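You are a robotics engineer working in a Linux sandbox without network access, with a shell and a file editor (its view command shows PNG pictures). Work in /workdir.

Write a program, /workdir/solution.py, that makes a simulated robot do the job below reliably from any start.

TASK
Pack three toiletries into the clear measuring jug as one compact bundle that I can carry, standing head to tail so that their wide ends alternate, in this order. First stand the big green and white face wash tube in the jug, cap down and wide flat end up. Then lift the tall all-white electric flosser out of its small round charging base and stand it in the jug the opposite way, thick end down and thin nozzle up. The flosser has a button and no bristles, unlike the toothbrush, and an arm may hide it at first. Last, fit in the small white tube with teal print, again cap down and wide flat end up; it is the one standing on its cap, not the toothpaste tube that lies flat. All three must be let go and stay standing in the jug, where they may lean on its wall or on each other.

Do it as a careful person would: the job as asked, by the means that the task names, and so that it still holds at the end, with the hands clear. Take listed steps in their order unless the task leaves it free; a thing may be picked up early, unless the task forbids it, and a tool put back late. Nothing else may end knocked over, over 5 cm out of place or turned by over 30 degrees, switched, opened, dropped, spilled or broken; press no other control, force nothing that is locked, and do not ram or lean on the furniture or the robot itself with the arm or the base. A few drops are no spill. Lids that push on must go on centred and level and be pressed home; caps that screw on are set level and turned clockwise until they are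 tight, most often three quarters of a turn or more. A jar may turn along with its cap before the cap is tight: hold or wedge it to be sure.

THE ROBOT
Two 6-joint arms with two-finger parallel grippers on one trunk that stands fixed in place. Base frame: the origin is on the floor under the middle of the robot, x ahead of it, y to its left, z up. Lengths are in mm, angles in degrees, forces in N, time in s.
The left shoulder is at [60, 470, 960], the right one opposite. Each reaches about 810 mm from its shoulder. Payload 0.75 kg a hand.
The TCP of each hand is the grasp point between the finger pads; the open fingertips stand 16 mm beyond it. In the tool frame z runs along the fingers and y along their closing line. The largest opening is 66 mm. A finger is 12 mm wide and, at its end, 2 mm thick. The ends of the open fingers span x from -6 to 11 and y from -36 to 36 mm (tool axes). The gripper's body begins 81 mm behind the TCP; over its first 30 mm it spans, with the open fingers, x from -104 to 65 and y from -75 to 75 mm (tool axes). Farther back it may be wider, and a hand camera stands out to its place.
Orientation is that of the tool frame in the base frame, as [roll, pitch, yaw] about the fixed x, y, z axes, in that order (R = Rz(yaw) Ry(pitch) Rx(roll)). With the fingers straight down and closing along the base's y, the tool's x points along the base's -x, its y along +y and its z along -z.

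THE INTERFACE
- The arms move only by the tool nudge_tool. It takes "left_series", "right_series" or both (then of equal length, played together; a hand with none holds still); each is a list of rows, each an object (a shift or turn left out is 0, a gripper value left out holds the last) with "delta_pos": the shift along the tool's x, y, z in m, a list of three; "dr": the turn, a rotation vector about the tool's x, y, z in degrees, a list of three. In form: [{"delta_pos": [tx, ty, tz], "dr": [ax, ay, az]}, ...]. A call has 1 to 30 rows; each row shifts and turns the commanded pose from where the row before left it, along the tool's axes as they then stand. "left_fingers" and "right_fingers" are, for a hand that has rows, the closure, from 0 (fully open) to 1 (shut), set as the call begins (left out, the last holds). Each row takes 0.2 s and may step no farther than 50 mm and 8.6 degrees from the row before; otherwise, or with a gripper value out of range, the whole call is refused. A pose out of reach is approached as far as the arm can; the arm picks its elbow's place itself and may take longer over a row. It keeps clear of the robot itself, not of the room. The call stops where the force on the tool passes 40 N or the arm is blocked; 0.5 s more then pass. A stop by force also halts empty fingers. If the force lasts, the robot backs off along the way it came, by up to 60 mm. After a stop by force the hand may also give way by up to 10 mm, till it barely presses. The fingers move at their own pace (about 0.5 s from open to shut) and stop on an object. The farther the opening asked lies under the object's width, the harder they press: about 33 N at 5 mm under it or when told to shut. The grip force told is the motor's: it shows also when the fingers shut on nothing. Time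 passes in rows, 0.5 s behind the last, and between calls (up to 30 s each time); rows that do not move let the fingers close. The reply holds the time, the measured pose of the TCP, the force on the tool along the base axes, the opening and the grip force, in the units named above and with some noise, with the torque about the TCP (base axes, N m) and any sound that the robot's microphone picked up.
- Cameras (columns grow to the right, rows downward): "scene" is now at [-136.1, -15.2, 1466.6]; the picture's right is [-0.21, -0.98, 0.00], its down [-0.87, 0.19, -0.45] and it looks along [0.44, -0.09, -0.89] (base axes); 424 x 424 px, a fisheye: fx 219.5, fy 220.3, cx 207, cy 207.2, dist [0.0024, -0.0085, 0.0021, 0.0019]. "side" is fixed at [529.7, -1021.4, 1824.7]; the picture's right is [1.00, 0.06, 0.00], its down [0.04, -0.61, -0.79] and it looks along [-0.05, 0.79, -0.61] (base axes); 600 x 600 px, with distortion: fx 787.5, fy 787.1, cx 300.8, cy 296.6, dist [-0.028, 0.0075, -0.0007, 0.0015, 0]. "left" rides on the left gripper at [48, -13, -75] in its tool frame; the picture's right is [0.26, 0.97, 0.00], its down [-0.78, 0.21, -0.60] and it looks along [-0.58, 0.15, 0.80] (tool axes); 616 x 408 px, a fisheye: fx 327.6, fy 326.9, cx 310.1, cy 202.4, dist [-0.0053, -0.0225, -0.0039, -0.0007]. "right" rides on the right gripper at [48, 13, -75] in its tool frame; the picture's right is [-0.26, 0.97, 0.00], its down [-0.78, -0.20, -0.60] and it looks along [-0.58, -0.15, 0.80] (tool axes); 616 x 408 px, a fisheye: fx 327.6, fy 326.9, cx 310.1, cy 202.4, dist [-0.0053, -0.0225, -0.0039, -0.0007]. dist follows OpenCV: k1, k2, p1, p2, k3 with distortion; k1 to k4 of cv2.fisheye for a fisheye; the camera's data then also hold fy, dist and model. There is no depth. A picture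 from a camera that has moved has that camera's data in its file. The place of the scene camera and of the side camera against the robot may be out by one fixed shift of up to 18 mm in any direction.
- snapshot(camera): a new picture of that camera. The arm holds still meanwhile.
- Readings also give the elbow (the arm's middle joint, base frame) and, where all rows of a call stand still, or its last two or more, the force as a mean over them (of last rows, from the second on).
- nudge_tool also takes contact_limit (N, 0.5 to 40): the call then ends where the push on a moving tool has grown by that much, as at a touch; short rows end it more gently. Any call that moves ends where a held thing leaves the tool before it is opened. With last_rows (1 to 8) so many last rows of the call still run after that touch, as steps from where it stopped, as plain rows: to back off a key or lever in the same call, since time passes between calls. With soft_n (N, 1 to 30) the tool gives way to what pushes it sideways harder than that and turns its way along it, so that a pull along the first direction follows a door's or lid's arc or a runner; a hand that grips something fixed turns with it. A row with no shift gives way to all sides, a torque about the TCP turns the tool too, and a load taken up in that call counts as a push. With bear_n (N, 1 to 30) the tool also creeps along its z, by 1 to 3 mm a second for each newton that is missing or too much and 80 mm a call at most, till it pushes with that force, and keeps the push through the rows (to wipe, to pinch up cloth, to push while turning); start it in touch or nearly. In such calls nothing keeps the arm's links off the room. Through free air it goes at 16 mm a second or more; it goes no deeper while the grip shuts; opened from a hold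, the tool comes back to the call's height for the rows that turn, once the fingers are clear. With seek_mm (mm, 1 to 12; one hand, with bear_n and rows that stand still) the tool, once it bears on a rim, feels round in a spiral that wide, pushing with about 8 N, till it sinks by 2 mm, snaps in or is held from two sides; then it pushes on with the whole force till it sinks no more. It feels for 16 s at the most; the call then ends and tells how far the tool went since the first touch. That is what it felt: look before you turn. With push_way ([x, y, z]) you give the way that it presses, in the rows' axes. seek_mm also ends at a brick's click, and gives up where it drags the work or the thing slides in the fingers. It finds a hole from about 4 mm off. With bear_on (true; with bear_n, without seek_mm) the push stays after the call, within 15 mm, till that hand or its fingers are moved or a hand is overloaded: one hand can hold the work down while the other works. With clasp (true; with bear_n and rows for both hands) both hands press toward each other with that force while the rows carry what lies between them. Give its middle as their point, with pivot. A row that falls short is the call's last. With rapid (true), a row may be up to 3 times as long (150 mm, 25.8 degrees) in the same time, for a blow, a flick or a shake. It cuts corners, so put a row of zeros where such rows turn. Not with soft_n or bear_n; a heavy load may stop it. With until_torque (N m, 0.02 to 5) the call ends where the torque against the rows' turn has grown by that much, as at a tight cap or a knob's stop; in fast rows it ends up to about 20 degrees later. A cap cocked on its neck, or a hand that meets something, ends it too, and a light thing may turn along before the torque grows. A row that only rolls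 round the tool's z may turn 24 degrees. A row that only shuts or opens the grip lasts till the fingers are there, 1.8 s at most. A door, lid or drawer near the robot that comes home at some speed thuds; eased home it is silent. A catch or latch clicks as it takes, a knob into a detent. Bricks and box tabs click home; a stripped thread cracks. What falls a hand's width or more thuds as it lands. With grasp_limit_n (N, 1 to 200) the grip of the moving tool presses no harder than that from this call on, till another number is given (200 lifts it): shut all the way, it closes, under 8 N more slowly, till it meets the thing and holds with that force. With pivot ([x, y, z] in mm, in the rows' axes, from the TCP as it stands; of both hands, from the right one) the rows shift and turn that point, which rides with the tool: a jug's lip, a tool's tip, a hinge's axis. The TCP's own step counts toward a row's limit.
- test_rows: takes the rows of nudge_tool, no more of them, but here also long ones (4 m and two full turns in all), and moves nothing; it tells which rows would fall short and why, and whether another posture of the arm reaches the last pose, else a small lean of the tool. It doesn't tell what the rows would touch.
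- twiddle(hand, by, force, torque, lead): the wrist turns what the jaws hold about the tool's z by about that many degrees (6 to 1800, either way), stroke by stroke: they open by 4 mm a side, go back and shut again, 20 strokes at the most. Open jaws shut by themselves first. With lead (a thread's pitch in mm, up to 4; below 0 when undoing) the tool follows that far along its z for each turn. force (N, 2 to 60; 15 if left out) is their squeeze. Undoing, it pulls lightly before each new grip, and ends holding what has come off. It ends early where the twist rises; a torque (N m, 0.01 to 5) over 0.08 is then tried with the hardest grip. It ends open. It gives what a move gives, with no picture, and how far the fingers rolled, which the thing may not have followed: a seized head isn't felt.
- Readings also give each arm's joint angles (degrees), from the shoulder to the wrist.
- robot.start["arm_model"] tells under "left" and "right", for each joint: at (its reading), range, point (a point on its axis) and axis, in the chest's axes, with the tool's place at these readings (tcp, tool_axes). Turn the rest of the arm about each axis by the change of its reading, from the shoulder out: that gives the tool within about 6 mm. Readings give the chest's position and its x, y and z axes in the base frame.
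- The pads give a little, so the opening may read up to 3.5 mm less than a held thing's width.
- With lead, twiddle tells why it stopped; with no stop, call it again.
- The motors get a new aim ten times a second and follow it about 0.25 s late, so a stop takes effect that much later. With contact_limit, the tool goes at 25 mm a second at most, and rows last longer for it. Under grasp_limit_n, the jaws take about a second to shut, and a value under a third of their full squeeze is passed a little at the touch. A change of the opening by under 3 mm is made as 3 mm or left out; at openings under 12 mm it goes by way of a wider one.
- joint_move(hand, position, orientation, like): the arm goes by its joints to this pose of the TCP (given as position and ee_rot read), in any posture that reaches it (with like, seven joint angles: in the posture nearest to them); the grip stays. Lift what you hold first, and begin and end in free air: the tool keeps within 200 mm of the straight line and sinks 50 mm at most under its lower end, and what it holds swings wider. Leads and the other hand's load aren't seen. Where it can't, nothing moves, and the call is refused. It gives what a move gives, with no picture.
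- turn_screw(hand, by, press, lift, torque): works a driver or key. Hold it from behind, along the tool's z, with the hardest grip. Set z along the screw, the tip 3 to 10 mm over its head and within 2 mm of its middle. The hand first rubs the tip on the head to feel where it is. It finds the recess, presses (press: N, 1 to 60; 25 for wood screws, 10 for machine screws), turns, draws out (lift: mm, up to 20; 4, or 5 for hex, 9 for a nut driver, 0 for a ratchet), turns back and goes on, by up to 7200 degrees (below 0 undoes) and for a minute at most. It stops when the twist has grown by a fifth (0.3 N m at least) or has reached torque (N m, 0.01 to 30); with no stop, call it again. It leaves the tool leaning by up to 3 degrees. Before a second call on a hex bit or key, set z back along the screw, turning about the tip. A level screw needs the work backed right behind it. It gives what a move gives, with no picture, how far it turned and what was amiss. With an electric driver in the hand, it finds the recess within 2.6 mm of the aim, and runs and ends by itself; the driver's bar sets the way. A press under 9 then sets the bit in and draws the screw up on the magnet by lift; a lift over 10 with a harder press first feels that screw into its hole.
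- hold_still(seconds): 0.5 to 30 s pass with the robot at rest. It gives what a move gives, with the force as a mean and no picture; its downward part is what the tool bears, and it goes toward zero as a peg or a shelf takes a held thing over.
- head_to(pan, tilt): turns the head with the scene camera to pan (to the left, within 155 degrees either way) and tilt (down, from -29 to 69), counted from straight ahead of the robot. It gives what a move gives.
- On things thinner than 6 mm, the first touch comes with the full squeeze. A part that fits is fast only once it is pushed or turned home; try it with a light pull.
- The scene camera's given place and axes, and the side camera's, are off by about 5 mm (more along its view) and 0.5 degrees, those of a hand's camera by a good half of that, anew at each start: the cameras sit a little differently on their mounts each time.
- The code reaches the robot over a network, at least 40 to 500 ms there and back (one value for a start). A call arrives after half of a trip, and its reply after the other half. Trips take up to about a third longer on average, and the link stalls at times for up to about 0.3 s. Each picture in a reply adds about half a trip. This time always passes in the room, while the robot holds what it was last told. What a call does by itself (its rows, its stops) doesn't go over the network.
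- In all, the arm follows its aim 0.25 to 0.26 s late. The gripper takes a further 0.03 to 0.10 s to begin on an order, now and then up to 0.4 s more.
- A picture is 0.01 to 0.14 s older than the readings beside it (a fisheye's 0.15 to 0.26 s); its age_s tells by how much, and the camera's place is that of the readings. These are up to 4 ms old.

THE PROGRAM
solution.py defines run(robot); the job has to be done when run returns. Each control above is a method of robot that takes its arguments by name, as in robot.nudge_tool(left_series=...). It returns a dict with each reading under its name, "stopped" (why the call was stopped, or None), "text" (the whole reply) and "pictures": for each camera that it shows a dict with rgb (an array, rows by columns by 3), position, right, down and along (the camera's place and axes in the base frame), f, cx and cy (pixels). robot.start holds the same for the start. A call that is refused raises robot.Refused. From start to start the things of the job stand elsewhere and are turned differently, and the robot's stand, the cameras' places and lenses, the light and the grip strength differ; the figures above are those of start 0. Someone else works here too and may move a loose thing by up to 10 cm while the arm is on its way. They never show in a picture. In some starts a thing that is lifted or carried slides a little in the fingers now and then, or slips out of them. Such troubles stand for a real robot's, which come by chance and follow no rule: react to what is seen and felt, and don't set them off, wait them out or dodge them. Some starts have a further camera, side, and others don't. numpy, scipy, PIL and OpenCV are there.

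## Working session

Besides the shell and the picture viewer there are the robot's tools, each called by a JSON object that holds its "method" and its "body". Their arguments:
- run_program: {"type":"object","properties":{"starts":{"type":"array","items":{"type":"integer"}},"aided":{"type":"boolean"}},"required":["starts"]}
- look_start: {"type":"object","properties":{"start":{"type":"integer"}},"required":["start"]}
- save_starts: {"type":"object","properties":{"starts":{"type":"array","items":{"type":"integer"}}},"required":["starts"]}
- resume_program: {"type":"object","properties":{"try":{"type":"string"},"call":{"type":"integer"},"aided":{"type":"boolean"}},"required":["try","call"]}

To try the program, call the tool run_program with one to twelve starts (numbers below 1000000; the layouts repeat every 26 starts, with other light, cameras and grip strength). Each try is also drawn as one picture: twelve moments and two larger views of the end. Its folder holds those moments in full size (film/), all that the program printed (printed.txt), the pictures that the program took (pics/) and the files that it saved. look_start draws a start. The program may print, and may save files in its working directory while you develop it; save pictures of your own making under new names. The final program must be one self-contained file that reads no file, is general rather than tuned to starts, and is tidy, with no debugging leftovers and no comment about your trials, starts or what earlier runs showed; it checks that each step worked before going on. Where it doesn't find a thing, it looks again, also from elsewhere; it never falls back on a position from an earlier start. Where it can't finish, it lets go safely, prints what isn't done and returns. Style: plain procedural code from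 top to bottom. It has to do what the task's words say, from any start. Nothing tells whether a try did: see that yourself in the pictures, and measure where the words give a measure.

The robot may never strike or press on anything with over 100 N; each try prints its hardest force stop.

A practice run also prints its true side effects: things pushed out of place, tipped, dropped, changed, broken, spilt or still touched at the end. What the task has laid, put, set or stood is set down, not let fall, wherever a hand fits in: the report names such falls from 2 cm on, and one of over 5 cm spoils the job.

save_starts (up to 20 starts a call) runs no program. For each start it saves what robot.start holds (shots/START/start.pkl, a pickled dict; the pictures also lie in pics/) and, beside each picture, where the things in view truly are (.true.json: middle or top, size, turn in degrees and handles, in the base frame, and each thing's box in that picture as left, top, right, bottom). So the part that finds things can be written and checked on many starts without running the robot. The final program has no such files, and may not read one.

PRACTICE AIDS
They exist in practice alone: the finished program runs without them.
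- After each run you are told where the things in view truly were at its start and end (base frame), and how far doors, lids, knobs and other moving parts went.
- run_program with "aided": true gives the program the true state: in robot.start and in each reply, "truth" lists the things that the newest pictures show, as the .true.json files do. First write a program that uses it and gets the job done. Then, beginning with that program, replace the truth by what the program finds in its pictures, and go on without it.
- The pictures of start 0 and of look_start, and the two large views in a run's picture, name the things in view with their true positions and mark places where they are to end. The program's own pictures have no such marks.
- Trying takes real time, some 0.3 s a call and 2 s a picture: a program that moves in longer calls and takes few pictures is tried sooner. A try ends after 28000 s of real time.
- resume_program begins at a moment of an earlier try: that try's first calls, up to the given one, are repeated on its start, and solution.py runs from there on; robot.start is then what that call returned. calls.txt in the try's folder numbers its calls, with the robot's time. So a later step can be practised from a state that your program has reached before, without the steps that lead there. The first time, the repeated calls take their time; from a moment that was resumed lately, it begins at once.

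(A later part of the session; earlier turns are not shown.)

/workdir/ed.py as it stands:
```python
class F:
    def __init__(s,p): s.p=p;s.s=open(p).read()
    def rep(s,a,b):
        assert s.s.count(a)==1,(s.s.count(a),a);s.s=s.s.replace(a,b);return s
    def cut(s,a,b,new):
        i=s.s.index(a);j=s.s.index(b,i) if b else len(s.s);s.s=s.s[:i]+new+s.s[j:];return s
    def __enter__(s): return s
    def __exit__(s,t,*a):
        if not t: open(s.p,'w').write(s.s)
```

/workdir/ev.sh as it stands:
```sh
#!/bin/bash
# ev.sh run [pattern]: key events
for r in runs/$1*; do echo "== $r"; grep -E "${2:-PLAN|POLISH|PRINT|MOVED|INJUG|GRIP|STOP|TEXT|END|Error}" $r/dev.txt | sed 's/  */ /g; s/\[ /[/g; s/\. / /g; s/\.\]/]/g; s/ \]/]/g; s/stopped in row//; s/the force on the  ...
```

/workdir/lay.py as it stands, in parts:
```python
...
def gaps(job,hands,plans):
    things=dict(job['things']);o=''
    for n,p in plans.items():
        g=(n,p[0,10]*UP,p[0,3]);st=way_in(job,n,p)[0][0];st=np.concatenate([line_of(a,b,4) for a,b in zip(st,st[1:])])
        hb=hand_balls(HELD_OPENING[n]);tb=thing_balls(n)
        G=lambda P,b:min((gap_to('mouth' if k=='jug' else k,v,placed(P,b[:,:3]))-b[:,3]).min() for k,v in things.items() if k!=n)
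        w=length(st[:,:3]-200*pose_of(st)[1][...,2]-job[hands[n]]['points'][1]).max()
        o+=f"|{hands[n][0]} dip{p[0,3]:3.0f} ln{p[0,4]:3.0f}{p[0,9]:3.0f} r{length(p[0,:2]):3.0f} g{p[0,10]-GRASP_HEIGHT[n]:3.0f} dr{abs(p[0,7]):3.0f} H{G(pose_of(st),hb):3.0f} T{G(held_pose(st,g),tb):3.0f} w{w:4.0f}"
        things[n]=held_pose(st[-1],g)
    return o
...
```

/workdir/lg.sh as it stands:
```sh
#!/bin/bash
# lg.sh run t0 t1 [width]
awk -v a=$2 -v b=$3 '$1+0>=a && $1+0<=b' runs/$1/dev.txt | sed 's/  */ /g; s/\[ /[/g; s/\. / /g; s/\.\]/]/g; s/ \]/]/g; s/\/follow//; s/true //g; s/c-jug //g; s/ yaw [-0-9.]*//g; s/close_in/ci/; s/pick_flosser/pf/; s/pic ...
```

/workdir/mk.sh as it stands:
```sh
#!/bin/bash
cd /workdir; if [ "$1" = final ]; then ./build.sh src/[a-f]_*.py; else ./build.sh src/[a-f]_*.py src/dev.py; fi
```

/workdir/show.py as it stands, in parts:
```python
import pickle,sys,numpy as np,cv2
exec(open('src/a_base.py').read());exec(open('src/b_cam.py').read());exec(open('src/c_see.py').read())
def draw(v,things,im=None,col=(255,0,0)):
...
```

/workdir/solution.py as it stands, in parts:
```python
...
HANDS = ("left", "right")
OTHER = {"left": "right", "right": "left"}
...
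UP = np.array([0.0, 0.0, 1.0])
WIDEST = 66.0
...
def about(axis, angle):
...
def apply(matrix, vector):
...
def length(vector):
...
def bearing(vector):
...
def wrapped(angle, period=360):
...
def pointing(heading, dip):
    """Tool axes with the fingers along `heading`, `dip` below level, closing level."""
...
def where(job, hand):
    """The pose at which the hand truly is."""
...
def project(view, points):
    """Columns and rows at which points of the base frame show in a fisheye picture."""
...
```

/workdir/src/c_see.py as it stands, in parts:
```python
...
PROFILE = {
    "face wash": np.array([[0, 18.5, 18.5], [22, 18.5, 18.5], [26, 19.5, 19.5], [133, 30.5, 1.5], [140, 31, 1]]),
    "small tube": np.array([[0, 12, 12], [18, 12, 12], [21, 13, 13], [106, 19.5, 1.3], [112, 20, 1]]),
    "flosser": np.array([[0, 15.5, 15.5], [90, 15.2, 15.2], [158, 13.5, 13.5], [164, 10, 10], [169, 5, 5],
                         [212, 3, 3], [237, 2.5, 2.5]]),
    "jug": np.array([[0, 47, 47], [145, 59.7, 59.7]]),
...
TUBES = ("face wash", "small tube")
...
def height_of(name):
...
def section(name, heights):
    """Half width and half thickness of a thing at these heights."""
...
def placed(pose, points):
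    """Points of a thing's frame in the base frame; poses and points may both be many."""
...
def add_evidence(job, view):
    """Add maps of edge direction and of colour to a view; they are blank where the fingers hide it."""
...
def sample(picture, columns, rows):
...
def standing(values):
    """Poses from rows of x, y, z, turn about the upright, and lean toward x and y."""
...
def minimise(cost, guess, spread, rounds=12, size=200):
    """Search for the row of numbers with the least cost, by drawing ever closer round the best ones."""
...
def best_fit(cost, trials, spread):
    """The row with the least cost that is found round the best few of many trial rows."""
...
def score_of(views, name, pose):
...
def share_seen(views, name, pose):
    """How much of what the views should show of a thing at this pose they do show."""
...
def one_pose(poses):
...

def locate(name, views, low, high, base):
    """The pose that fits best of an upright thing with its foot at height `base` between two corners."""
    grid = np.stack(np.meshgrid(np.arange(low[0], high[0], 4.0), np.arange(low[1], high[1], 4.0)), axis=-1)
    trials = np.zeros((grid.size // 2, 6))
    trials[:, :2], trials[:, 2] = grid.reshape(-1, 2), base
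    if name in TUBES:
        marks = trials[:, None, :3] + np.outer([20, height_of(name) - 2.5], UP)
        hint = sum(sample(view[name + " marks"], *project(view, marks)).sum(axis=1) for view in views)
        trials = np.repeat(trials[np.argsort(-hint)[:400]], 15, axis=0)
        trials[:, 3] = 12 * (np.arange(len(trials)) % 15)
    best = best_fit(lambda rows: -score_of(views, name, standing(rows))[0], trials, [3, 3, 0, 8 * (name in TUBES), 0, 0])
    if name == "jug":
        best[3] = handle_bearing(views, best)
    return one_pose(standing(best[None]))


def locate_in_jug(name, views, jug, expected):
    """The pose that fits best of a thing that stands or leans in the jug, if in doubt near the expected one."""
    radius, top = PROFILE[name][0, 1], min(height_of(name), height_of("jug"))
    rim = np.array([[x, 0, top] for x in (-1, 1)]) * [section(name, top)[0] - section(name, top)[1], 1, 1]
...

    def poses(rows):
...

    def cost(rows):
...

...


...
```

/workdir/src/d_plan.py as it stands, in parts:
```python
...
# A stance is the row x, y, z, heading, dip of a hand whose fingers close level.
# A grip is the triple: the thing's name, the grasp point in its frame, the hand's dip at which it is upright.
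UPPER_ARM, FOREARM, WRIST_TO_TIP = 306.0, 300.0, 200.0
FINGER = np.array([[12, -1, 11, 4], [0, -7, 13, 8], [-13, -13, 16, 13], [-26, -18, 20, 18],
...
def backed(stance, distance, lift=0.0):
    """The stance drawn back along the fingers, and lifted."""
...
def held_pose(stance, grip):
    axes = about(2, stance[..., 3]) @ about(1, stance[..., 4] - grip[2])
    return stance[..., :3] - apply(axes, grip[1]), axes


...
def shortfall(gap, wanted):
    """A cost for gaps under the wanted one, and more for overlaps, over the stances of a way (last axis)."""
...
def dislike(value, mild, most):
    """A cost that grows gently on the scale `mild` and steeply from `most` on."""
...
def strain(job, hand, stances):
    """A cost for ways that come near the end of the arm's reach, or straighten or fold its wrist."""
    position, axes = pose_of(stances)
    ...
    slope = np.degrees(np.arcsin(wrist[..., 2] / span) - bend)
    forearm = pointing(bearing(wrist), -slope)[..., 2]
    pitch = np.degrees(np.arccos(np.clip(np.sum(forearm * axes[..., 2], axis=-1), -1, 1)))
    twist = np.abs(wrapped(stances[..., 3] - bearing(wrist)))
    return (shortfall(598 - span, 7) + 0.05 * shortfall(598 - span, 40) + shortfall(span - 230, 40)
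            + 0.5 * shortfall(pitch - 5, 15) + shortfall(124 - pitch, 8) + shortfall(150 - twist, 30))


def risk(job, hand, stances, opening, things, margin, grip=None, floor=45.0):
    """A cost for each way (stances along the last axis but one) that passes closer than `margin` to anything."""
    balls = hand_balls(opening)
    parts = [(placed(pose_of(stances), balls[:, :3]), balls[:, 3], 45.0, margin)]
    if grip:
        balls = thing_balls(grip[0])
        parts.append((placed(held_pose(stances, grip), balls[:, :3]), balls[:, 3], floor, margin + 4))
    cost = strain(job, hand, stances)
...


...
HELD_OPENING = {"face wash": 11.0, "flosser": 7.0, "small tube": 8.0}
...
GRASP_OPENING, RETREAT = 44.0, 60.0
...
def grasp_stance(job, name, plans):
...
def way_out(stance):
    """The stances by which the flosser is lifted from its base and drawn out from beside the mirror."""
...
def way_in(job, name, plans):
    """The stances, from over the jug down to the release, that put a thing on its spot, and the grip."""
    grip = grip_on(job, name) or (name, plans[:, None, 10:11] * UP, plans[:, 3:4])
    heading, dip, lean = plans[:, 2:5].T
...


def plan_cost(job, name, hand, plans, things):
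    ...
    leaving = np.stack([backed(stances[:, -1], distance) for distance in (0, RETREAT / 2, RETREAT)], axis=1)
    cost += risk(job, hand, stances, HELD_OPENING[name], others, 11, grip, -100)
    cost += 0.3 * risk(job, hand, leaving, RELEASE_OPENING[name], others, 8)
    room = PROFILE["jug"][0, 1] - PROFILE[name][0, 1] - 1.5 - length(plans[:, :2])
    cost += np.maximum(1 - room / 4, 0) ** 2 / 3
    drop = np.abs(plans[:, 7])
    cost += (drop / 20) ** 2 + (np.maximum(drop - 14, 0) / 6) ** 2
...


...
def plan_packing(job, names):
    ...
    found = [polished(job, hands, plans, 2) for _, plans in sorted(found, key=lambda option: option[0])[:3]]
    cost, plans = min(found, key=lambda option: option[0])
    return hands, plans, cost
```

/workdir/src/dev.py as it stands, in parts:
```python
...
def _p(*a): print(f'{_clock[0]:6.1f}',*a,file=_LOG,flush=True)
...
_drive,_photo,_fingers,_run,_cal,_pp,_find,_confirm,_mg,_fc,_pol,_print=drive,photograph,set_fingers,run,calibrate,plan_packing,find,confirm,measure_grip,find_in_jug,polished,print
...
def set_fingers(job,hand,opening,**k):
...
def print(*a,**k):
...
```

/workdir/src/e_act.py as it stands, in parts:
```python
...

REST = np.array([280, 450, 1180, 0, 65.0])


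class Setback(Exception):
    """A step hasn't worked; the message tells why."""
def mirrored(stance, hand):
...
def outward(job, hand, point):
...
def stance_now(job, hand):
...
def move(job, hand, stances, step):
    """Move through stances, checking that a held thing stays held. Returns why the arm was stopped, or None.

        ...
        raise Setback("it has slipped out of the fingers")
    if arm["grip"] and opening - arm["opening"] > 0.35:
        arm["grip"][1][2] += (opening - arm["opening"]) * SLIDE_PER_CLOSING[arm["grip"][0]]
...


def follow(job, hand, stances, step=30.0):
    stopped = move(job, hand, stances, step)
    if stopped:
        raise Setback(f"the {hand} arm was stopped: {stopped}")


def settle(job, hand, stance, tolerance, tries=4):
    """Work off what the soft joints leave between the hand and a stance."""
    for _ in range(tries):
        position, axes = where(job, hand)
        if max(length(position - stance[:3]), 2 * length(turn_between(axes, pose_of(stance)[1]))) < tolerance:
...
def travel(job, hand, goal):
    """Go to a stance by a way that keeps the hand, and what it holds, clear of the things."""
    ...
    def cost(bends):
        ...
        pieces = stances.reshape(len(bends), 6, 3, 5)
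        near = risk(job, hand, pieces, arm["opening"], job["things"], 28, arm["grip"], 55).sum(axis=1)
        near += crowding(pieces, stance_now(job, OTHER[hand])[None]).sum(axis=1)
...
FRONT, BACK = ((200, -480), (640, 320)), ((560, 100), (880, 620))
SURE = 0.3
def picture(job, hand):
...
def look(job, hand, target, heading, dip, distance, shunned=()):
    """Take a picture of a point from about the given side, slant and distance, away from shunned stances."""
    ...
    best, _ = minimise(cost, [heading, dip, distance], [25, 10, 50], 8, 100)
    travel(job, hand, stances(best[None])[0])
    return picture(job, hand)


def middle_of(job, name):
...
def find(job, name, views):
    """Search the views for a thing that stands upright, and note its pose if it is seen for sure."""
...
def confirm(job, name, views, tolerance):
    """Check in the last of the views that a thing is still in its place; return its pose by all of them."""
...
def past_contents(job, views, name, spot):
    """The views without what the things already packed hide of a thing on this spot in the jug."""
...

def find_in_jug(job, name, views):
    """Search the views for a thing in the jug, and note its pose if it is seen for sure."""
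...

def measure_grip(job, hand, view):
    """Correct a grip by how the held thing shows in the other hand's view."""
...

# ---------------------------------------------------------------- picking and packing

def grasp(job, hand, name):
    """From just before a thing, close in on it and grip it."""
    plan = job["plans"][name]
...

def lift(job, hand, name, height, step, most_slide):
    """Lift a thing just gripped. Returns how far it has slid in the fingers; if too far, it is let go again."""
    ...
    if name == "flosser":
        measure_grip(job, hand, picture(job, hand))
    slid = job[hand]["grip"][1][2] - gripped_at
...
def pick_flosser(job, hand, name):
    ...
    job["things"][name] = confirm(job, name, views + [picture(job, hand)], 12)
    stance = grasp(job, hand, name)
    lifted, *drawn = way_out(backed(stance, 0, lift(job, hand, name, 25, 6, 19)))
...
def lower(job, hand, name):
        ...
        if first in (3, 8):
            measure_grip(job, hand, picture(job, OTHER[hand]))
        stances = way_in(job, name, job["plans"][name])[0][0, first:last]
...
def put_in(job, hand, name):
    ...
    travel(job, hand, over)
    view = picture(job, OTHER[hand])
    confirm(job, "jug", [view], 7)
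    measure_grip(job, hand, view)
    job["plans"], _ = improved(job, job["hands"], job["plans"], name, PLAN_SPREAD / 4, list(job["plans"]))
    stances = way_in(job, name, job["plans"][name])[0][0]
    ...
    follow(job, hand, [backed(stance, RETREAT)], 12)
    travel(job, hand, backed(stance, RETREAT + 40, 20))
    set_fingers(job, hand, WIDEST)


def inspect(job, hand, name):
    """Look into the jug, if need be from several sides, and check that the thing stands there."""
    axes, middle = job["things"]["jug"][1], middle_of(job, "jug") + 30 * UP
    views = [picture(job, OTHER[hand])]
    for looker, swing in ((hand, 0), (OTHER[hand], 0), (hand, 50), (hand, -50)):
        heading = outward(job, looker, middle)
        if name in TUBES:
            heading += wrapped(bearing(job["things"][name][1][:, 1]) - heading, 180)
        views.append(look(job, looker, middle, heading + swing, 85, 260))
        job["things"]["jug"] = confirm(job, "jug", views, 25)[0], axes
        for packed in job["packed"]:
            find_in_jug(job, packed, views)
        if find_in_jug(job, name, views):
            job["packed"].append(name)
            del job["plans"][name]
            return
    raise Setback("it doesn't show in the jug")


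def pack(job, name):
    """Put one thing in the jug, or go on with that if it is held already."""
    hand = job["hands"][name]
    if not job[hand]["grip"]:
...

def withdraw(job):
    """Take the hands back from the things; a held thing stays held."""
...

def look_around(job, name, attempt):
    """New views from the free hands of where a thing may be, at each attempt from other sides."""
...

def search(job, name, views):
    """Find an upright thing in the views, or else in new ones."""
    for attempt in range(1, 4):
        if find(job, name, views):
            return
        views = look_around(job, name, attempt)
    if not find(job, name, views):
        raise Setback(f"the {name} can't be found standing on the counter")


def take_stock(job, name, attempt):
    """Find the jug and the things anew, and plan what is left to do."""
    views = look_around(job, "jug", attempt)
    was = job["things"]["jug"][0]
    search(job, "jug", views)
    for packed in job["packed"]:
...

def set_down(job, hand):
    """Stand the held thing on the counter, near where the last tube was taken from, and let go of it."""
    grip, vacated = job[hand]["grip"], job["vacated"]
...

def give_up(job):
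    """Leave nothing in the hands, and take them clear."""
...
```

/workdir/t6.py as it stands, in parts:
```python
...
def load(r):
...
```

```bash
cd /workdir; cp -r src /workdir/src_020; t=$(grep -m1 PRINT runs/020_start9/dev.txt | awk '{print $1}'); ./lg.sh 020_start9 $(echo "$t-6" | bc) $t 170; t=$(grep -m1 PRINT runs/020_start5/dev.txt | awk '{print $1}'); ./lg.sh 020_start5 $(echo "$t-8" | bc) $(echo "$t+12" | bc) 130 | grep -v "PHOTO\|PRINT"; ./ev.sh 020 'INJUG small|GRIP flos' | cut -c1-110
```

```text
 127.2 STOP  7 (left hand): the held thing left the tool; the commanded pose is now the measured one
 127.2 pt/lift l [375 141 1060 -86 60] e [-1 1 -6] [0 1 0] F [-6 4 -4] op 0.0 q [88 25 65 -56] mine [-102.6 95.1] 934 1 | face [-104 97] foot 900 tilt 0
 127.2 PRINT Setback with the face wash: it has slipped out of the fingers
 128.4 withdraw l fingers 30 -> 30.1 0.1
 131.2 withdraw l [374 172 1118 -87 60] e [1 1 6] [-0 -0 0] F [2 -2 -8] op 30.1 q [82 25 75 -56] 
 132.3 withdraw l fingers 66 -> 66.1 0.2
 137.6 withdraw/travel l [278 451 1180 -0 65] e [-2 1 -0] [1 -0 -0] F [4 -3 -7] op 66.1 q [102 -1 87 5] 
 142.8 withdraw/travel r [278 -454 1182 -0 65] e [-2 -4 2] [0 -0 0] F [4 2 -2] op 66.1 q [102 -3 94 4] 
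 148.9 tock/look_around/look/travel l [145 147 1183 -7 66] e [-1 3 5] [0 -2 -1] F [1 13 -12] op 66.1 q [76 -23 101 73] 
 148.9 take_stock/look_around/look PHOTO 17 l
 154.3 tock/look_around/look/travel l [268 174 1181 -62 67] e [-5 -2 4] [0 -1 1] F [-8 8 -12] op 66.1 q [81 5 84 -10] 
 154.3 take_stock/look_around/look PHOTO 18 l
 159.8 tock/look_around/look/travel l [201 -3 1155 -40 63] e [2 -1 -3] [-1 -0 -0] F [-1 19 -12] op 66.1 q [54 -16 86 36] 
 159.8 take_stock/look_around/look PHOTO 19 l
 166.2 ake_stock/look_around/travel l [278 450 1184 -0 64] e [-2 0 4] [1 -1 -0] F [0 -3 -6] op 66.1 q [102 -0 87 5] 
== runs/020_start19
 219.2 GRIP flosser [0.2 0 183.6 22.9] -> [1 -0.1 184.6 22.9] 0.42
 230.5 GRIP flosser [1 -0.1 184.6 22.9] -> [-0.4 -0.1 184.5 23] 0.43
 236.9 GRIP flosser [-0.4 -0.1 184.5 23] -> [-0.8 -0.1 184.4 22.9] 0.53
 244.1 GRIP flosser [-0.8 -0.1 218 22.9] -> [2.9 -0.1 185.6 24.3] 0.37
 338.0 INJUG small tube True [-27 11] 1 0.43 0.4 0.4 | smal [-27 10] foot 904 tilt 0
== runs/020_start5
 241.8 GRIP flosser [1.4 0 183.5 17.5] -> [1.4 0.1 182.3 17.4] 0.36
 311.6 GRIP flosser [1.4 0.1 182.3 17.4] -> [1 0.1 179.8 31] 0.47
 325.2 GRIP flosser [1 0.1 179.8 31] -> [1.4 -0 181.8 30.3] 0.44
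 333.4 GRIP flosser [1.4 -0 181.8 30.3] -> [2.5 0 180 30.4] 0.51
 444.5 INJUG small tube True [-2 -28] 25 0.66 0.6 0.6 | smal [15 -31] foot 904 tilt 0
== runs/020_start7
 257.4 GRIP flosser [1.1 -0 183.1 23.6] -> [0.1 1.4 184 22] 0.32
 270.4 GRIP flosser [0.1 1.4 184 22] -> [-2 1.4 183 24.3] 0.46
 276.9 GRIP flosser [-2 1.4 183 24.3] -> [-2.3 1.4 181.2 24.1] 0.57
 284.1 GRIP flosser [-2.3 1.4 181.2 24.1] -> [-2.4 1.4 182.5 23.7] 0.34
 378.0 INJUG small tube True [-18 22] 0 0.35 0.4 0.3 | smal [-18 23] foot 904 tilt 0
== runs/020_start9
 319.2 GRIP flosser [1.1 -0 183.4 18.5] -> [1.3 -0 185.2 16.4] 0.51
 334.2 GRIP flosser [1.3 -0 185.2 16.4] -> [1.4 -0 184.9 19.3] 0.55
 341.6 GRIP flosser [1.4 -0 184.9 19.3] -> [1.5 -0.1 185.9 19.5] 0.44
 348.8 GRIP flosser [1.5 -0.1 185.9 19.5] -> [1 -0.1 183.7 19.3] 0.39
 447.9 INJUG small tube True [-11 -25] 0 0.60 0.6 0.5 | smal [-11 -26] foot 904 tilt 0bash: bc: command not found
bash: bc: command not found
bash: bc: command not found
```

```bash
cd /workdir && ./lg.sh 020_start5 241 258 175 | grep -v "PHOTO\|PRINT"; echo; ./lg.sh 020_start19 236 248 175 | grep -v "PHOTO\|PRINT"; ./lg.sh 020_start5 420 446 175 | grep -v "PHOTO\|PRINT"
```

```text
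 241.8 pf/lift l [780 312 1124 -12 18] e [0 0 -4] [-0 0 -0] F [-36 9 -11] op 4.4 q [37 -2 27 -0] mine [329.4 461.3] 938 0 | flos [329 460] foot 938 tilt 1
 241.8 GRIP flosser [1.4 0 183.5 17.5] -> [1.4 0.1 182.3 17.4] 0.36
 244.3 STOP  5 (left hand): the force on the tool passed its limit at 40 N (the readings are from after the stop); the commanded pose is now the mea
 244.3 pf l [776 312 1120 -13 18] e [220 -51 -78] [-0 1 -1] F [-34 8 -12] op 4.4 q [40 -2 26 -0] mine [324.6 461.2] 935 1 | flos [324 459] foot 934 tilt 1
 250.0 withdraw l [547 364 1224 -13 17] e [-5 0 9] [0 -1 -0] F [17 -3 5] op 4.4 q [97 -1 20 -2] mine [97 512.9] 1039 1 | flos [96 511] foot 1039 tilt 1
 256.9 withdraw/travel l [276 451 1221 -0 64] e [-4 1 1] [1 -1 0] F [8 -3 10] op 4.2 q [93 -6 96 6] mine [-220 600.1] 1094 47 | flos [-212 598] foot 1061 tilt 35

 236.9 pi/lower l [398 -96 1207 -52 17] e [-1 -1 0] [0 -0 0] F [0 -3 7] op 6.6 q [56 -19 28 18] mine [-9.2 37.1] 1024 6 | flos [-8 34] foot 1023 tilt 6
 236.9 GRIP flosser [-0.4 -0.1 184.5 23] -> [-0.8 -0.1 184.4 22.9] 0.53
 241.1 pi/lower l [414 -105 1146 -52 20] e [0 1 -3] [0 0 -0] F [-4 7 -0] op 6.6 q [60 -19 23 19] mine [4.9 30.6] 961 3 | flos [6 28] foot 961 tilt 2
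 244.1 pi/lower l [424 -114 1109 -52 22] e [-0 -1 -0] [0 -0 -0] F [-4 7 -1] op 4.2 q [61 -20 21 20] mine [13.2 23.4] 924 1 | flos [13 23] foot 923 tilt 3
 244.1 GRIP flosser [-0.8 -0.1 218 22.9] -> [2.9 -0.1 185.6 24.3] 0.37
 246.7 pi/lower l [430 -120 1091 -53 24] e [-1 -1 1] [0 -0 0] F [-13 23 -8] op 4.2 q [57 -16 23 16] mine [17 20.6] 906 0 | flos [18 18] foot 907 tilt 1
 247.9 MOVED power flosser [428 -122 1026] -> [429 -122 1023] -118.0 0
 247.9 pi l fingers 32 -> 32.4 0.1
 421.2 pi/lower r [456 -171 1047 103 75] e [-0 0 1] [-0 -0 -0] F [4 1 7] op 8.2 q [60 19 91 -70] mine [8.3 -26.8] 938 2 | smal [8 -25] foot 938 tilt 4
 421.2 GRIP small tube [2.2 -0.1 106.6 73.4] -> [1.5 -0.1 107.7 73.9] 0.38
 424.2 pi/lower r [459 -169 1030 103 77] e [0 -0 1] [0 -0 0] F [4 2 7] op 8.2 q [62 17 88 -70] mine [11 -25.3] 920 3 | smal [11 -25] foot 921 tilt 6
 425.8 MOVED muscle gel tube [461 -168 979] -> [465 -174 960] -80.0 0
 425.8 pi r fingers 18 -> 18.2 0.0
 428.7 pi r [462 -181 1089 102 77] e [1 1 0] [0 -0 0] F [3 2 4] op 18.2 q [47 17 101 -68] 
 435.7 pi/travel r [464 -188 1108 102 78] e [1 3 -39] [-6 1 2] F [0 -1 2] op 18.2 q [13 21 125 -62] 
 437.4 pi r fingers 66 -> 65.9 0.1
 444.5 inspect/look/travel r [349 -190 1151 27 81] e [1 -3 -4] [0 0 -1] F [3 3 -4] op 65.9 q [66 1 99 18] 
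 444.5 CONFIRM jug [-1.7 -0.2 0] 0.36 err [-3.3 -5] -7
 444.5 INJUG face wash True [20 13] 0 0.67 0.6 0.6 | face [19 12] foot 904 tilt 0
 444.5 INJUG flosser True [-25 1] 0 0.50 0.4 0.5 | flos [-27 0] foot 904 tilt 0
 444.5 INJUG small tube True [-2 -28] 25 0.66 0.6 0.6 | smal [15 -31] foot 904 tilt 0
```

```bash
cd /workdir && cat > /tmp/e6.py <<'E'
from ed import F
with F('src/c_see.py') as f:
    f.rep('''def locate(name, views, low, high, base):''','''def marked(name, views, poses, count):
    """The numbers of so many of the poses at which the views show most of a tube's colour at its two ends."""
    ends = placed(poses, np.outer([20, height_of(name) - 2.5], UP))
    hint = sum(sample(view[name + " marks"], *project(view, ends.reshape(-1, 10, 3))).reshape(-1, 2) for view in views)
    return np.argsort(-hint.sum(axis=1))[:count]


def locate(name, views, low, high, base):''')
    f.cut('def marked','def locate(','')
    f.rep('''def locate_in_jug(''','''def locate_lying(name, views, low, high, base):
    """The pose that fits best of a tube that lies on one of its faces, with its middle between two corners."""
    half = height_of(name) / 2
    (start, _, thick), (end, _, thin) = PROFILE[name][2:4]
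    level, tilt = base + section(name, half)[1], 90 + np.degrees(np.arctan2(thick - thin, end - start))

    def poses(rows):
        axes = about(2, rows[:, 3]) @ about(1, rows[:, 4]) @ about(2, 90)
        return rows[:, :3] - half * axes[:, :, 2], axes

    grid = np.meshgrid(np.arange(low[0], high[0], 5.0), np.arange(low[1], high[1], 5.0), level, 0, tilt, 0)
    grid, trials, hints = np.stack(grid, axis=-1).reshape(-1, 6), [], []
    for heading in range(0, 360, 8):
        rows = grid + [0, 0, 0, heading, 0, 0]
        hint = colour_hint(name, views, poses(rows))
        best = np.argsort(-hint)[:200]
        trials.append(rows[best])
    best = best_fit(lambda rows: -score_of(views, name, poses(rows))[0], np.concatenate(trials), [3, 3, 1, 3, 1.5, 0])
    return one_pose(poses(best[None]))


def locate_in_jug(''')
    f.rep('''    grid, trials, hints = np.stack(grid, axis=-1).reshape(-1, 6), [], []
    for heading in range(0, 360, 8):
        rows = grid + [0, 0, 0, heading, 0, 0]
        hint = colour_hint(name, views, poses(rows))
        best = np.argsort(-hint)[:200]
        trials.append(rows[best])
''','''    grid, trials = np.stack(grid, axis=-1).reshape(-1, 6), []
    for heading in range(0, 360, 8):
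        rows = grid + [0, 0, 0, heading, 0, 0]
        trials.append(rows[most_marked(name, views, poses(rows))[:200]])
''')
    f.rep('''        marks = trials[:, None, :3] + np.outer([20, height_of(name) - 2.5], UP)
        hint = sum(sample(view[name + " marks"], *project(view, marks)).sum(axis=1) for view in views)
        trials = np.repeat(trials[np.argsort(-hint)[:400]], 15, axis=0)
''','''        trials = np.repeat(trials[most_marked(name, views, standing(trials))[:400]], 15, axis=0)
''')
    f.rep('''def locate(name, views, low, high, base):''','''def most_marked(name, views, poses):
    """The order of many poses by how much of a tube's colour the views show at its two ends."""
    ends = placed(poses, np.outer([20, height_of(name) - 2.5], UP))
    return np.argsort(-sum(sample(view[name + " marks"], *project(view, ends)).sum(axis=1) for view in views))


def locate(name, views, low, high, base):''')
with F('src/d_plan.py') as f:
    f.rep('''# A grip is the triple: the thing's name, the grasp point in its frame, the hand's dip at which it is upright.
''','''# A grip is: the thing's name, the grasp point from its foot (x along the heading, z along its axis), the
# hand's dip at which it is upright, and its turn about its axis (90 for a tube that is held by its edges).
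''')
    f.rep('''    return stance[..., :3] - apply(axes, grip[1]), axes
''','''    return stance[..., :3] - apply(axes, grip[1]), axes @ about(2, grip[3])
''')
    f.rep('''    forearm = pointing(bearing(wrist), -slope)[..., 2]
    pitch = np.degrees(np.arccos(np.clip(np.sum(forearm * axes[..., 2], axis=-1), -1, 1)))
    twist = np.abs(wrapped(stances[..., 3] - bearing(wrist)))
''','''    local = np.swapaxes(pointing(bearing(wrist), -slope), -1, -2) @ axes
    pitch = np.degrees(np.arccos(np.clip(local[..., 2, 2], -1, 1)))
    twist = np.maximum(np.abs(bearing(local[..., 2])), np.abs(bearing(local[..., 2, :] * [-1, 1, 1])))
''')
    f.rep('shortfall(150 - twist, 30))','shortfall(170 - twist, 30))')
    f.rep("or straighten or fold its wrist","or straighten, fold or twist its wrist")
    f.rep('''grip=None, floor=45.0):
    """A cost for each way (stances along the last axis but one) that passes closer than `margin` to anything."""
''','''grip=None, floors=(45, 45)):
    """A cost for each way (stances along the last axis but one) that passes closer than `margin` to anything.

    `floors` are the heights over the counter that count as taken up, for the hand and for what it holds.
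    """
''')
    f.rep('balls[:, 3], 45.0, margin)]','balls[:, 3], floors[0], margin)]')
    f.rep('balls[:, 3], floor, margin + 4)','balls[:, 3], floors[1], margin + 4)')
    f.rep('plans[:, 3:4])','plans[:, 3:4], 0)')
    f.rep('others, 11, grip, -100)','others, 11, grip, (45, -100))')
    f.rep('''    cost += np.maximum(1 - room / 4, 0) ** 2 / 3
''','''    cost += np.maximum(1 - room / 4, 0) ** 2 / 3 + np.maximum(-room - 3, 0) ** 2
''')
    f.rep('''    cost, plans = min(found, key=lambda option: option[0])
    return hands, plans, cost
''','''    cost, plans = min(found, key=lambda option: option[0])
    return hands, plans, cost


def plan_edge_grip(job, name, hands):
    """The cost, hand and stance with which a lying tube is best taken by its edges, to be turned upright."""
    foot, axes = job["things"][name]
    others = {other: pose for other, pose in job["things"].items() if other != name}
    height, found = 0.6 * height_of(name), []

    def stances(rows):
        tips = foot + rows[:, :1] * axes[:, 2]
        tips[:, 2] = np.maximum(tips[:, 2], job["counter"] + 8)
        return np.column_stack([tips - apply(pointing(rows[:, 1], rows[:, 2]), np.array([4, 0, 12])), rows[:, 1:]])

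    for hand, (flip, dip, leeway) in itertools.product(hands, ((0, 111, 8), (180, 52, 18))):
        wanted = np.array([height, bearing(axes[:, 2]) + flip, dip])

        def cost(rows):
            way = np.stack([backed(stances(rows), *back) for back in ((70, 0), (35, 0), (0, 0), (0, 60))], axis=1)
            off = dislike(rows - wanted, [30, 25, 3 * leeway], [0.13 * height_of(name), 12, leeway]).sum(axis=1)
            return risk(job, hand, way, WIDEST, others, 12, None, (-15, 0)) + off

        row, least = minimise(cost, wanted, [8, 5, leeway / 2])
        found.append((least, hand, stances(row[None])[0]))
    return min(found, key=lambda option: option[0])


def plan_set_down(job, hand):
    """The stance in which the held thing hangs upright over a free spot near where a tube has stood."""
    grip, vacated = job[hand]["grip"], job["vacated"]

    def ways(rows):
        end = np.column_stack([rows[:, :2], np.full(len(rows), job["counter"]), rows[:, 2], np.full(len(rows), grip[2])])
        end[:, :3] += end[:, :3] - held_pose(end, grip)[0]
        return np.stack([backed(end, *back) for back in ((0, 60), (0, 30), (0, 0), (RETREAT, 0))], axis=1)

    def cost(rows):
        near = risk(job, hand, ways(rows), WIDEST, job["things"], 25, grip, (5, -100))
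        return near + dislike(length(rows[:, :2] - vacated[:2]), 80, 55)

    guesses = [[*vacated[:2], heading] for heading in range(0, 360, 10)]
    return ways(minimise(cost, guesses, [20, 20, 15])[0][None])[0, 0]
''')
with F('src/e_act.py') as f:
    f.rep('''REST = np.array([280, 450, 1180, 0, 65.0])
''','''REST = np.array([280, 450, 1180, 0, 65.0])
WAITING = np.array([420, 330, 1230, -25, 0.0])
''')
    f.cut('def follow','def settle','''def follow(job, hand, stances, step=30.0):
    """Move through stances. A stretched arm may be stopped by its own friction, so it goes on once, slowly."""
    if move(job, hand, stances, step):
        nearest = np.argmin(length(np.array(stances)[:, :3] - where(job, hand)[0]))
        stopped = move(job, hand, stances[nearest:], step / 2)
        if stopped:
            raise Setback(f"the {hand} arm was stopped: {stopped}")


''')
    f.rep('''    if arm["grip"] and opening - arm["opening"] > 0.35:''','''    if arm["grip"] and not arm["grip"][3] and opening - arm["opening"] > 0.35:''')
    f.rep('arm["grip"], 55).sum','arm["grip"], (45, 55)).sum')
    f.rep('''    travel(job, hand, stances(best[None])[0])
    return picture''','''    travel(job, hand, stances(best[None])[0])
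    if job[hand]["opening"] < WIDEST - 5:
        set_fingers(job, hand, WIDEST)
    return picture''')
    f.cut('def measure_grip','# ---------------------------------------------------------------- picking','''def measure_grip(job, hand, views):
    """Correct a grip by how the held thing shows in the views."""
    name, point, dip, twist = job[hand]["grip"]
    known, spread = np.r_[point, dip], np.array([3, 0.5, 3, 10] if twist else [2, 0.5, 3, 3])
    stance = stance_now(job, hand)
    views = past_contents(job, views, name, held_pose(stance, job[hand]["grip"])[0])

    def cost(rows):
        pose = held_pose(np.tile(stance, (len(rows), 1)), (name, rows[:, :3], rows[:, 3], twist))
        return 1.5 * np.log1p(((rows - known) / spread) ** 2).sum(axis=1) - score_of(views, name, pose)[0]

    trials = known + np.random.default_rng(0).normal(size=(4000, 4)) * spread * [2, 1, 3, 3]
    best, _ = minimise(cost, np.r_[known[None], trials], spread / 2, 4, 120)
    best, _ = minimise(cost, best + np.outer(np.arange(-40, 50), [0, 0, 1, 0]), spread / 2, 8, 120)
    grip = name, best[:3], best[3], twist
    if share_seen(views, name, held_pose(stance, grip)) > 0.7 * SURE:
        job[hand]["grip"] = grip
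        if not twist:
            job["plans"][name][0, 3] = best[3]


def grip_views(job, hand):
    """Pictures that show a held thing: the other hand's, and for the flosser the holding hand's as well."""
    lookers = [OTHER[hand]] + [hand] * (job[hand]["grip"][0] == "flosser")
    return [picture(job, looker) for looker in lookers]


''')
    f.cut('def grasp(','def lift(','''def grasp(job, hand, name, stance, opening, width, twist=0):
    """From just before a thing, close in on it and grip it where it is about `width` across."""
    set_fingers(job, hand, opening)
    follow(job, hand, [backed(stance, 35)], 15)
    settle(job, hand, backed(stance, 35), 4)
    follow(job, hand, [stance], 12)
    settle(job, hand, stance, 3)
    set_fingers(job, hand, 0)
    if not max(width - 12, 1) < job[hand]["opening"] < width + 8:
        raise Setback(f"the fingers have closed to {job[hand]['opening']} mm, which isn't a grip on it")
    stance = stance_now(job, hand)
    foot, axes = job["things"][name]
    ahead, _, up = axes[:, 2] @ about(2, stance[3])
    lean = np.degrees(np.arctan2(ahead, up))
    point = (stance[:3] - foot) @ about(2, stance[3]) @ about(1, lean)
    job[hand]["grip"] = name, point * [1, 0, 1], stance[4] - lean, twist
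    job["lifted"].add(name)


def grasp_as_planned(job, hand, name):
    plan = job["plans"][name]
    grasp(job, hand, name, grasp_stance(job, name, plan)[0], GRASP_OPENING, HELD_OPENING[name])
    plan[0, 3] = job[hand]["grip"][2]
    return stance_now(job, hand)


def let_down(job, hand, level):
    """Lower the held thing till its foot is at this level, and let go of it."""
    stance = stance_now(job, hand)
    foot, axes = held_pose(stance, job[hand]["grip"])
    move(job, hand, [backed(stance, 0, min(level - 2 - foot[2], 0))], 5)
    job["things"][job[hand]["grip"][0]] = np.r_[foot[:2], level], about(2, bearing(axes[:, 0]))
    job[hand]["grip"] = None
    set_fingers(job, hand, job[hand]["opening"] + 30)
    follow(job, hand, [backed(stance_now(job, hand), RETREAT)], 12)


''')
    f.rep('measure_grip(job, hand, picture(job, hand))','measure_grip(job, hand, [picture(job, hand)])')
    f.rep('''    grasp(job, hand, name)
    lift(''','''    grasp_as_planned(job, hand, name)
    lift(''')
    f.rep('stance = grasp(job, hand, name)','stance = grasp_as_planned(job, hand, name)')
    f.rep('measure_grip(job, hand, picture(job, OTHER[hand]))','measure_grip(job, hand, grip_views(job, hand))')
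    f.rep('''    view = picture(job, OTHER[hand])
    confirm(job, "jug", [view], 7)
    measure_grip(job, hand, view)
''','''    views = grip_views(job, hand)
    confirm(job, "jug", views[:1], 7)
    measure_grip(job, hand, views)
''')
    f.rep('''    travel(job, hand, backed(stance, RETREAT + 40, 20))
    set_fingers(job, hand, WIDEST)
''','')
    f.cut('def inspect','def pack(','''def inspect(job, hand, name):
    """Look into the jug, and check that the thing stands there; look on if it isn't seen just as it was left."""
    axes, middle = job["things"]["jug"][1], middle_of(job, "jug") + 30 * UP
    left_at, expected = job["things"][name], middle_of(job, name)
    views = [picture(job, OTHER[hand])]
    for looker, swing in ((hand, 0), (hand, 55), (OTHER[hand], 0), (hand, -55)):
        heading = outward(job, looker, middle)
        if name in TUBES:
            heading += wrapped(bearing(left_at[1][:, 1]) - heading, 180)
        views.append(look(job, looker, middle, heading + swing, 85, 260))
        job["things"].update({"jug": (confirm(job, "jug", views, 25)[0], axes), name: left_at})
        for packed in job["packed"]:
            find_in_jug(job, packed, views)
        seen = find_in_jug(job, name, views)
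        if seen and (len(views) > 3 or length(middle_of(job, name) - expected) < 8):
            job["packed"].append(name)
            del job["plans"][name]
            return
    raise Setback("it doesn't show in the jug")


''')
    f.cut('def withdraw','def look_around','''def watch_held(job, hand):
    """Look at the held thing aslant with the other hand, and measure its grip."""
    looker, stance, grip = OTHER[hand], stance_now(job, hand), job[hand]["grip"]
    foot, axes = held_pose(stance, grip)
    middle = foot + axes[:, 2] * height_of(grip[0]) / 2
    heading = outward(job, looker, middle)
    view = look(job, looker, middle, heading + wrapped(stance[3] + 45 - heading, 90), 55, 330)
    measure_grip(job, hand, [view, picture(job, hand)])


def set_down(job, hand):
    """Stand the held thing on the counter and let go of it."""
    for _ in range(2):
        over = plan_set_down(job, hand)
        travel(job, OTHER[hand], mirrored(REST, OTHER[hand]))
        travel(job, hand, over)
        watch_held(job, hand)
    settle(job, hand, np.r_[over[:4], job[hand]["grip"][2]], 3)
    let_down(job, hand, job["counter"])


def stand_up(job, name, views):
    """Take a lying tube by its edges and stand it on the counter again."""
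    _, hand, stance = plan_edge_grip(job, name, HANDS)
    middle = middle_of(job, name)
    views = views + [look(job, hand, middle, outward(job, hand, middle), 85, 240)]
    job["things"][name] = locate_lying(name, views[-1:], middle - 15, middle + 15, job["counter"])
    cost, _, stance = plan_edge_grip(job, name, [hand])
    if cost > 12 or share_seen(views[-1:], name, job["things"][name]) < SURE:
        raise Setback("it lies where the fingers can't get at it")
    travel(job, hand, backed(stance, 80))
    foot, axes = job["things"][name]
    grasp(job, hand, name, stance, WIDEST, 2 * section(name, (stance[:3] - foot) @ axes[:, 2])[0], 90)
    follow(job, hand, [backed(stance, 0, 0.8 * height_of(name))], 10)
    watch_held(job, hand)
    set_down(job, hand)


def withdraw(job):
    """Take the hands back from the things; a thing that is held ready for the jug stays held."""
    for hand in HANDS:
        arm = job[hand]
        if arm["grip"] and arm["grip"][3]:
            set_down(job, hand)
        if not arm["grip"] and arm["opening"] < WIDEST - 5:
            set_fingers(job, hand, arm["opening"] + 25)
            move(job, hand, [backed(stance_now(job, hand), RETREAT)], 12)
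            set_fingers(job, hand, WIDEST)
        if where(job, hand)[0][0] > job["crowded from"] + 60:
            follow(job, hand, way_out(stance_now(job, hand))[1:], 15)
        travel(job, hand, mirrored(WAITING + [0, 0, 0, 0, arm["grip"][2]] if arm["grip"] else REST, hand))


''')
    f.cut('def search','def take_stock','''def search(job, name, views):
    """Find a thing in the views, or else in new ones. A tube that has fallen over is stood up."""
    for attempt in range(1, 5):
        if find(job, name, views):
            return
        if name in TUBES and "vacated" in job:
            pose = locate_lying(name, views, *FRONT, job["counter"])
            if share_seen(views, name, pose) > SURE:
                job["things"][name] = pose
                stand_up(job, name, views)
        views = look_around(job, name, attempt)
    raise Setback(f"the {name} can't be found on the counter")


''')
    f.cut('def set_down(job, hand):\n    """Stand the held thing on the counter, near','def give_up','')
with F('src/dev.py') as f:
    f.cut('def measure_grip','def find_in_jug','''def measure_grip(job,hand,views):
    g=job[hand]['grip'];_mg(job,hand,views);h=job[hand]['grip'];_p('GRIP',g[0],np.r_[g[1],g[2]],'->',np.r_[h[1],h[2]],*[f"{share_seen([v],g[0],held_pose(stance_now(job,hand),h)):.2f}" for v in views])
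_peg=plan_edge_grip
def plan_edge_grip(job,name,hands):
    r=_peg(job,name,hands);_p('EDGE',round(r[0],2),r[1],r[2],'mid',middle_of(job,name),bearing(job['things'][name][1][:,2]).round());return r
''')
E
PYTHONPATH=. python3 /tmp/e6.py && sed -i 's/g=(n,p\[0,10\]\*UP,p\[0,3\])/g=(n,p[0,10]*UP,p[0,3],0)/' lay.py && ./mk.sh; cat > t7.py <<'E'
import sys,pickle,numpy as np,time
exec(open('solution.py').read().split('# ===== DEV ONLY')[0])
np.set_printoptions(precision=1,suppress=True,linewidth=200)
V,job=pickle.load(open('runs/017_start0/log.pkl','rb'))
vs=[add_evidence(job,dict(v)) for v,m in V[17:23]]
for n in TUBES:
    t=time.time();p=locate_lying(n,vs,*FRONT,job['counter'])
    print(n,p[0]+p[1][:,2]*height_of(n)/2,bearing(p[1][:,2]),np.degrees(np.arccos(p[1][2,2])),share_seen(vs,n,p),[round(share_seen([v],n,p),2) for v in vs],time.time()-t)
    if n=='face wash': job['things'][n]=p;print(plan_edge_grip(job,n,HANDS),plan_edge_grip(job,n,['left']),plan_edge_grip(job,n,['right']))
print(V[22][1]['truth']['face wash tube'])
E
OMP_NUM_THREADS=1 python3 t7.py; OMP_NUM_THREADS=1 python3 lay.py 0 10
```

```text
face wash [326.9 -55.1 913. ] -158.7983751288503 98.45426286779652 0.8220714 [np.float32(0.68), np.float32(0.69), np.float32(0.79), np.float32(0.74), np.float32(0.75), np.float32(0.63)] 1.1558849811553955
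(np.float64(0.12125880868068176), 'right', array([302.2, -64.2, 921.2,  16.9,  43.8])) (np.float64(0.4296913172831356), 'left', array([307. , -61.7, 921.7,  11.8,  40.7])) (np.float64(0.12125880868068176), 'right', array([302.2, -64.2, 921.2,  16.9,  43.8]))
small tube [314.6 -49.5 911.4] -158.42125793494728 96.970280336972 0.272152 [np.float32(0.24), np.float32(0.26), np.float32(0.2), np.float32(0.19), np.float32(0.3), np.float32(0.12)] 1.0651566982269287
{'name': 'face wash tube', 'centre': [334.0, -54.0, 913.0], 'size': [62.0, 40.0, 140.0], 'yaw': 111.0, 'tilt': 99, 'foot_top_z': [882.0, 943.0]}
 0  2.27 |r dip 58 ln  5  0 r 23 g  1 dr  4 H 11 T 12 w 578|l dip 19 ln  5  1 r 28 g  0 dr  1 H 32 T 10 w 569|r dip 72 ln 14 -0 r 28 g  4 dr 16 H  7 T 14 w 588 11
10  2.52 |r dip 63 ln  4 -4 r 23 g  1 dr  6 H 10 T 12 w 588|l dip 22 ln 14  1 r 28 g  0 dr  2 H 33 T  8 w 591|r dip 73 ln  7  1 r 26 g  4 dr 15 H  6 T 14 w 581 11
```

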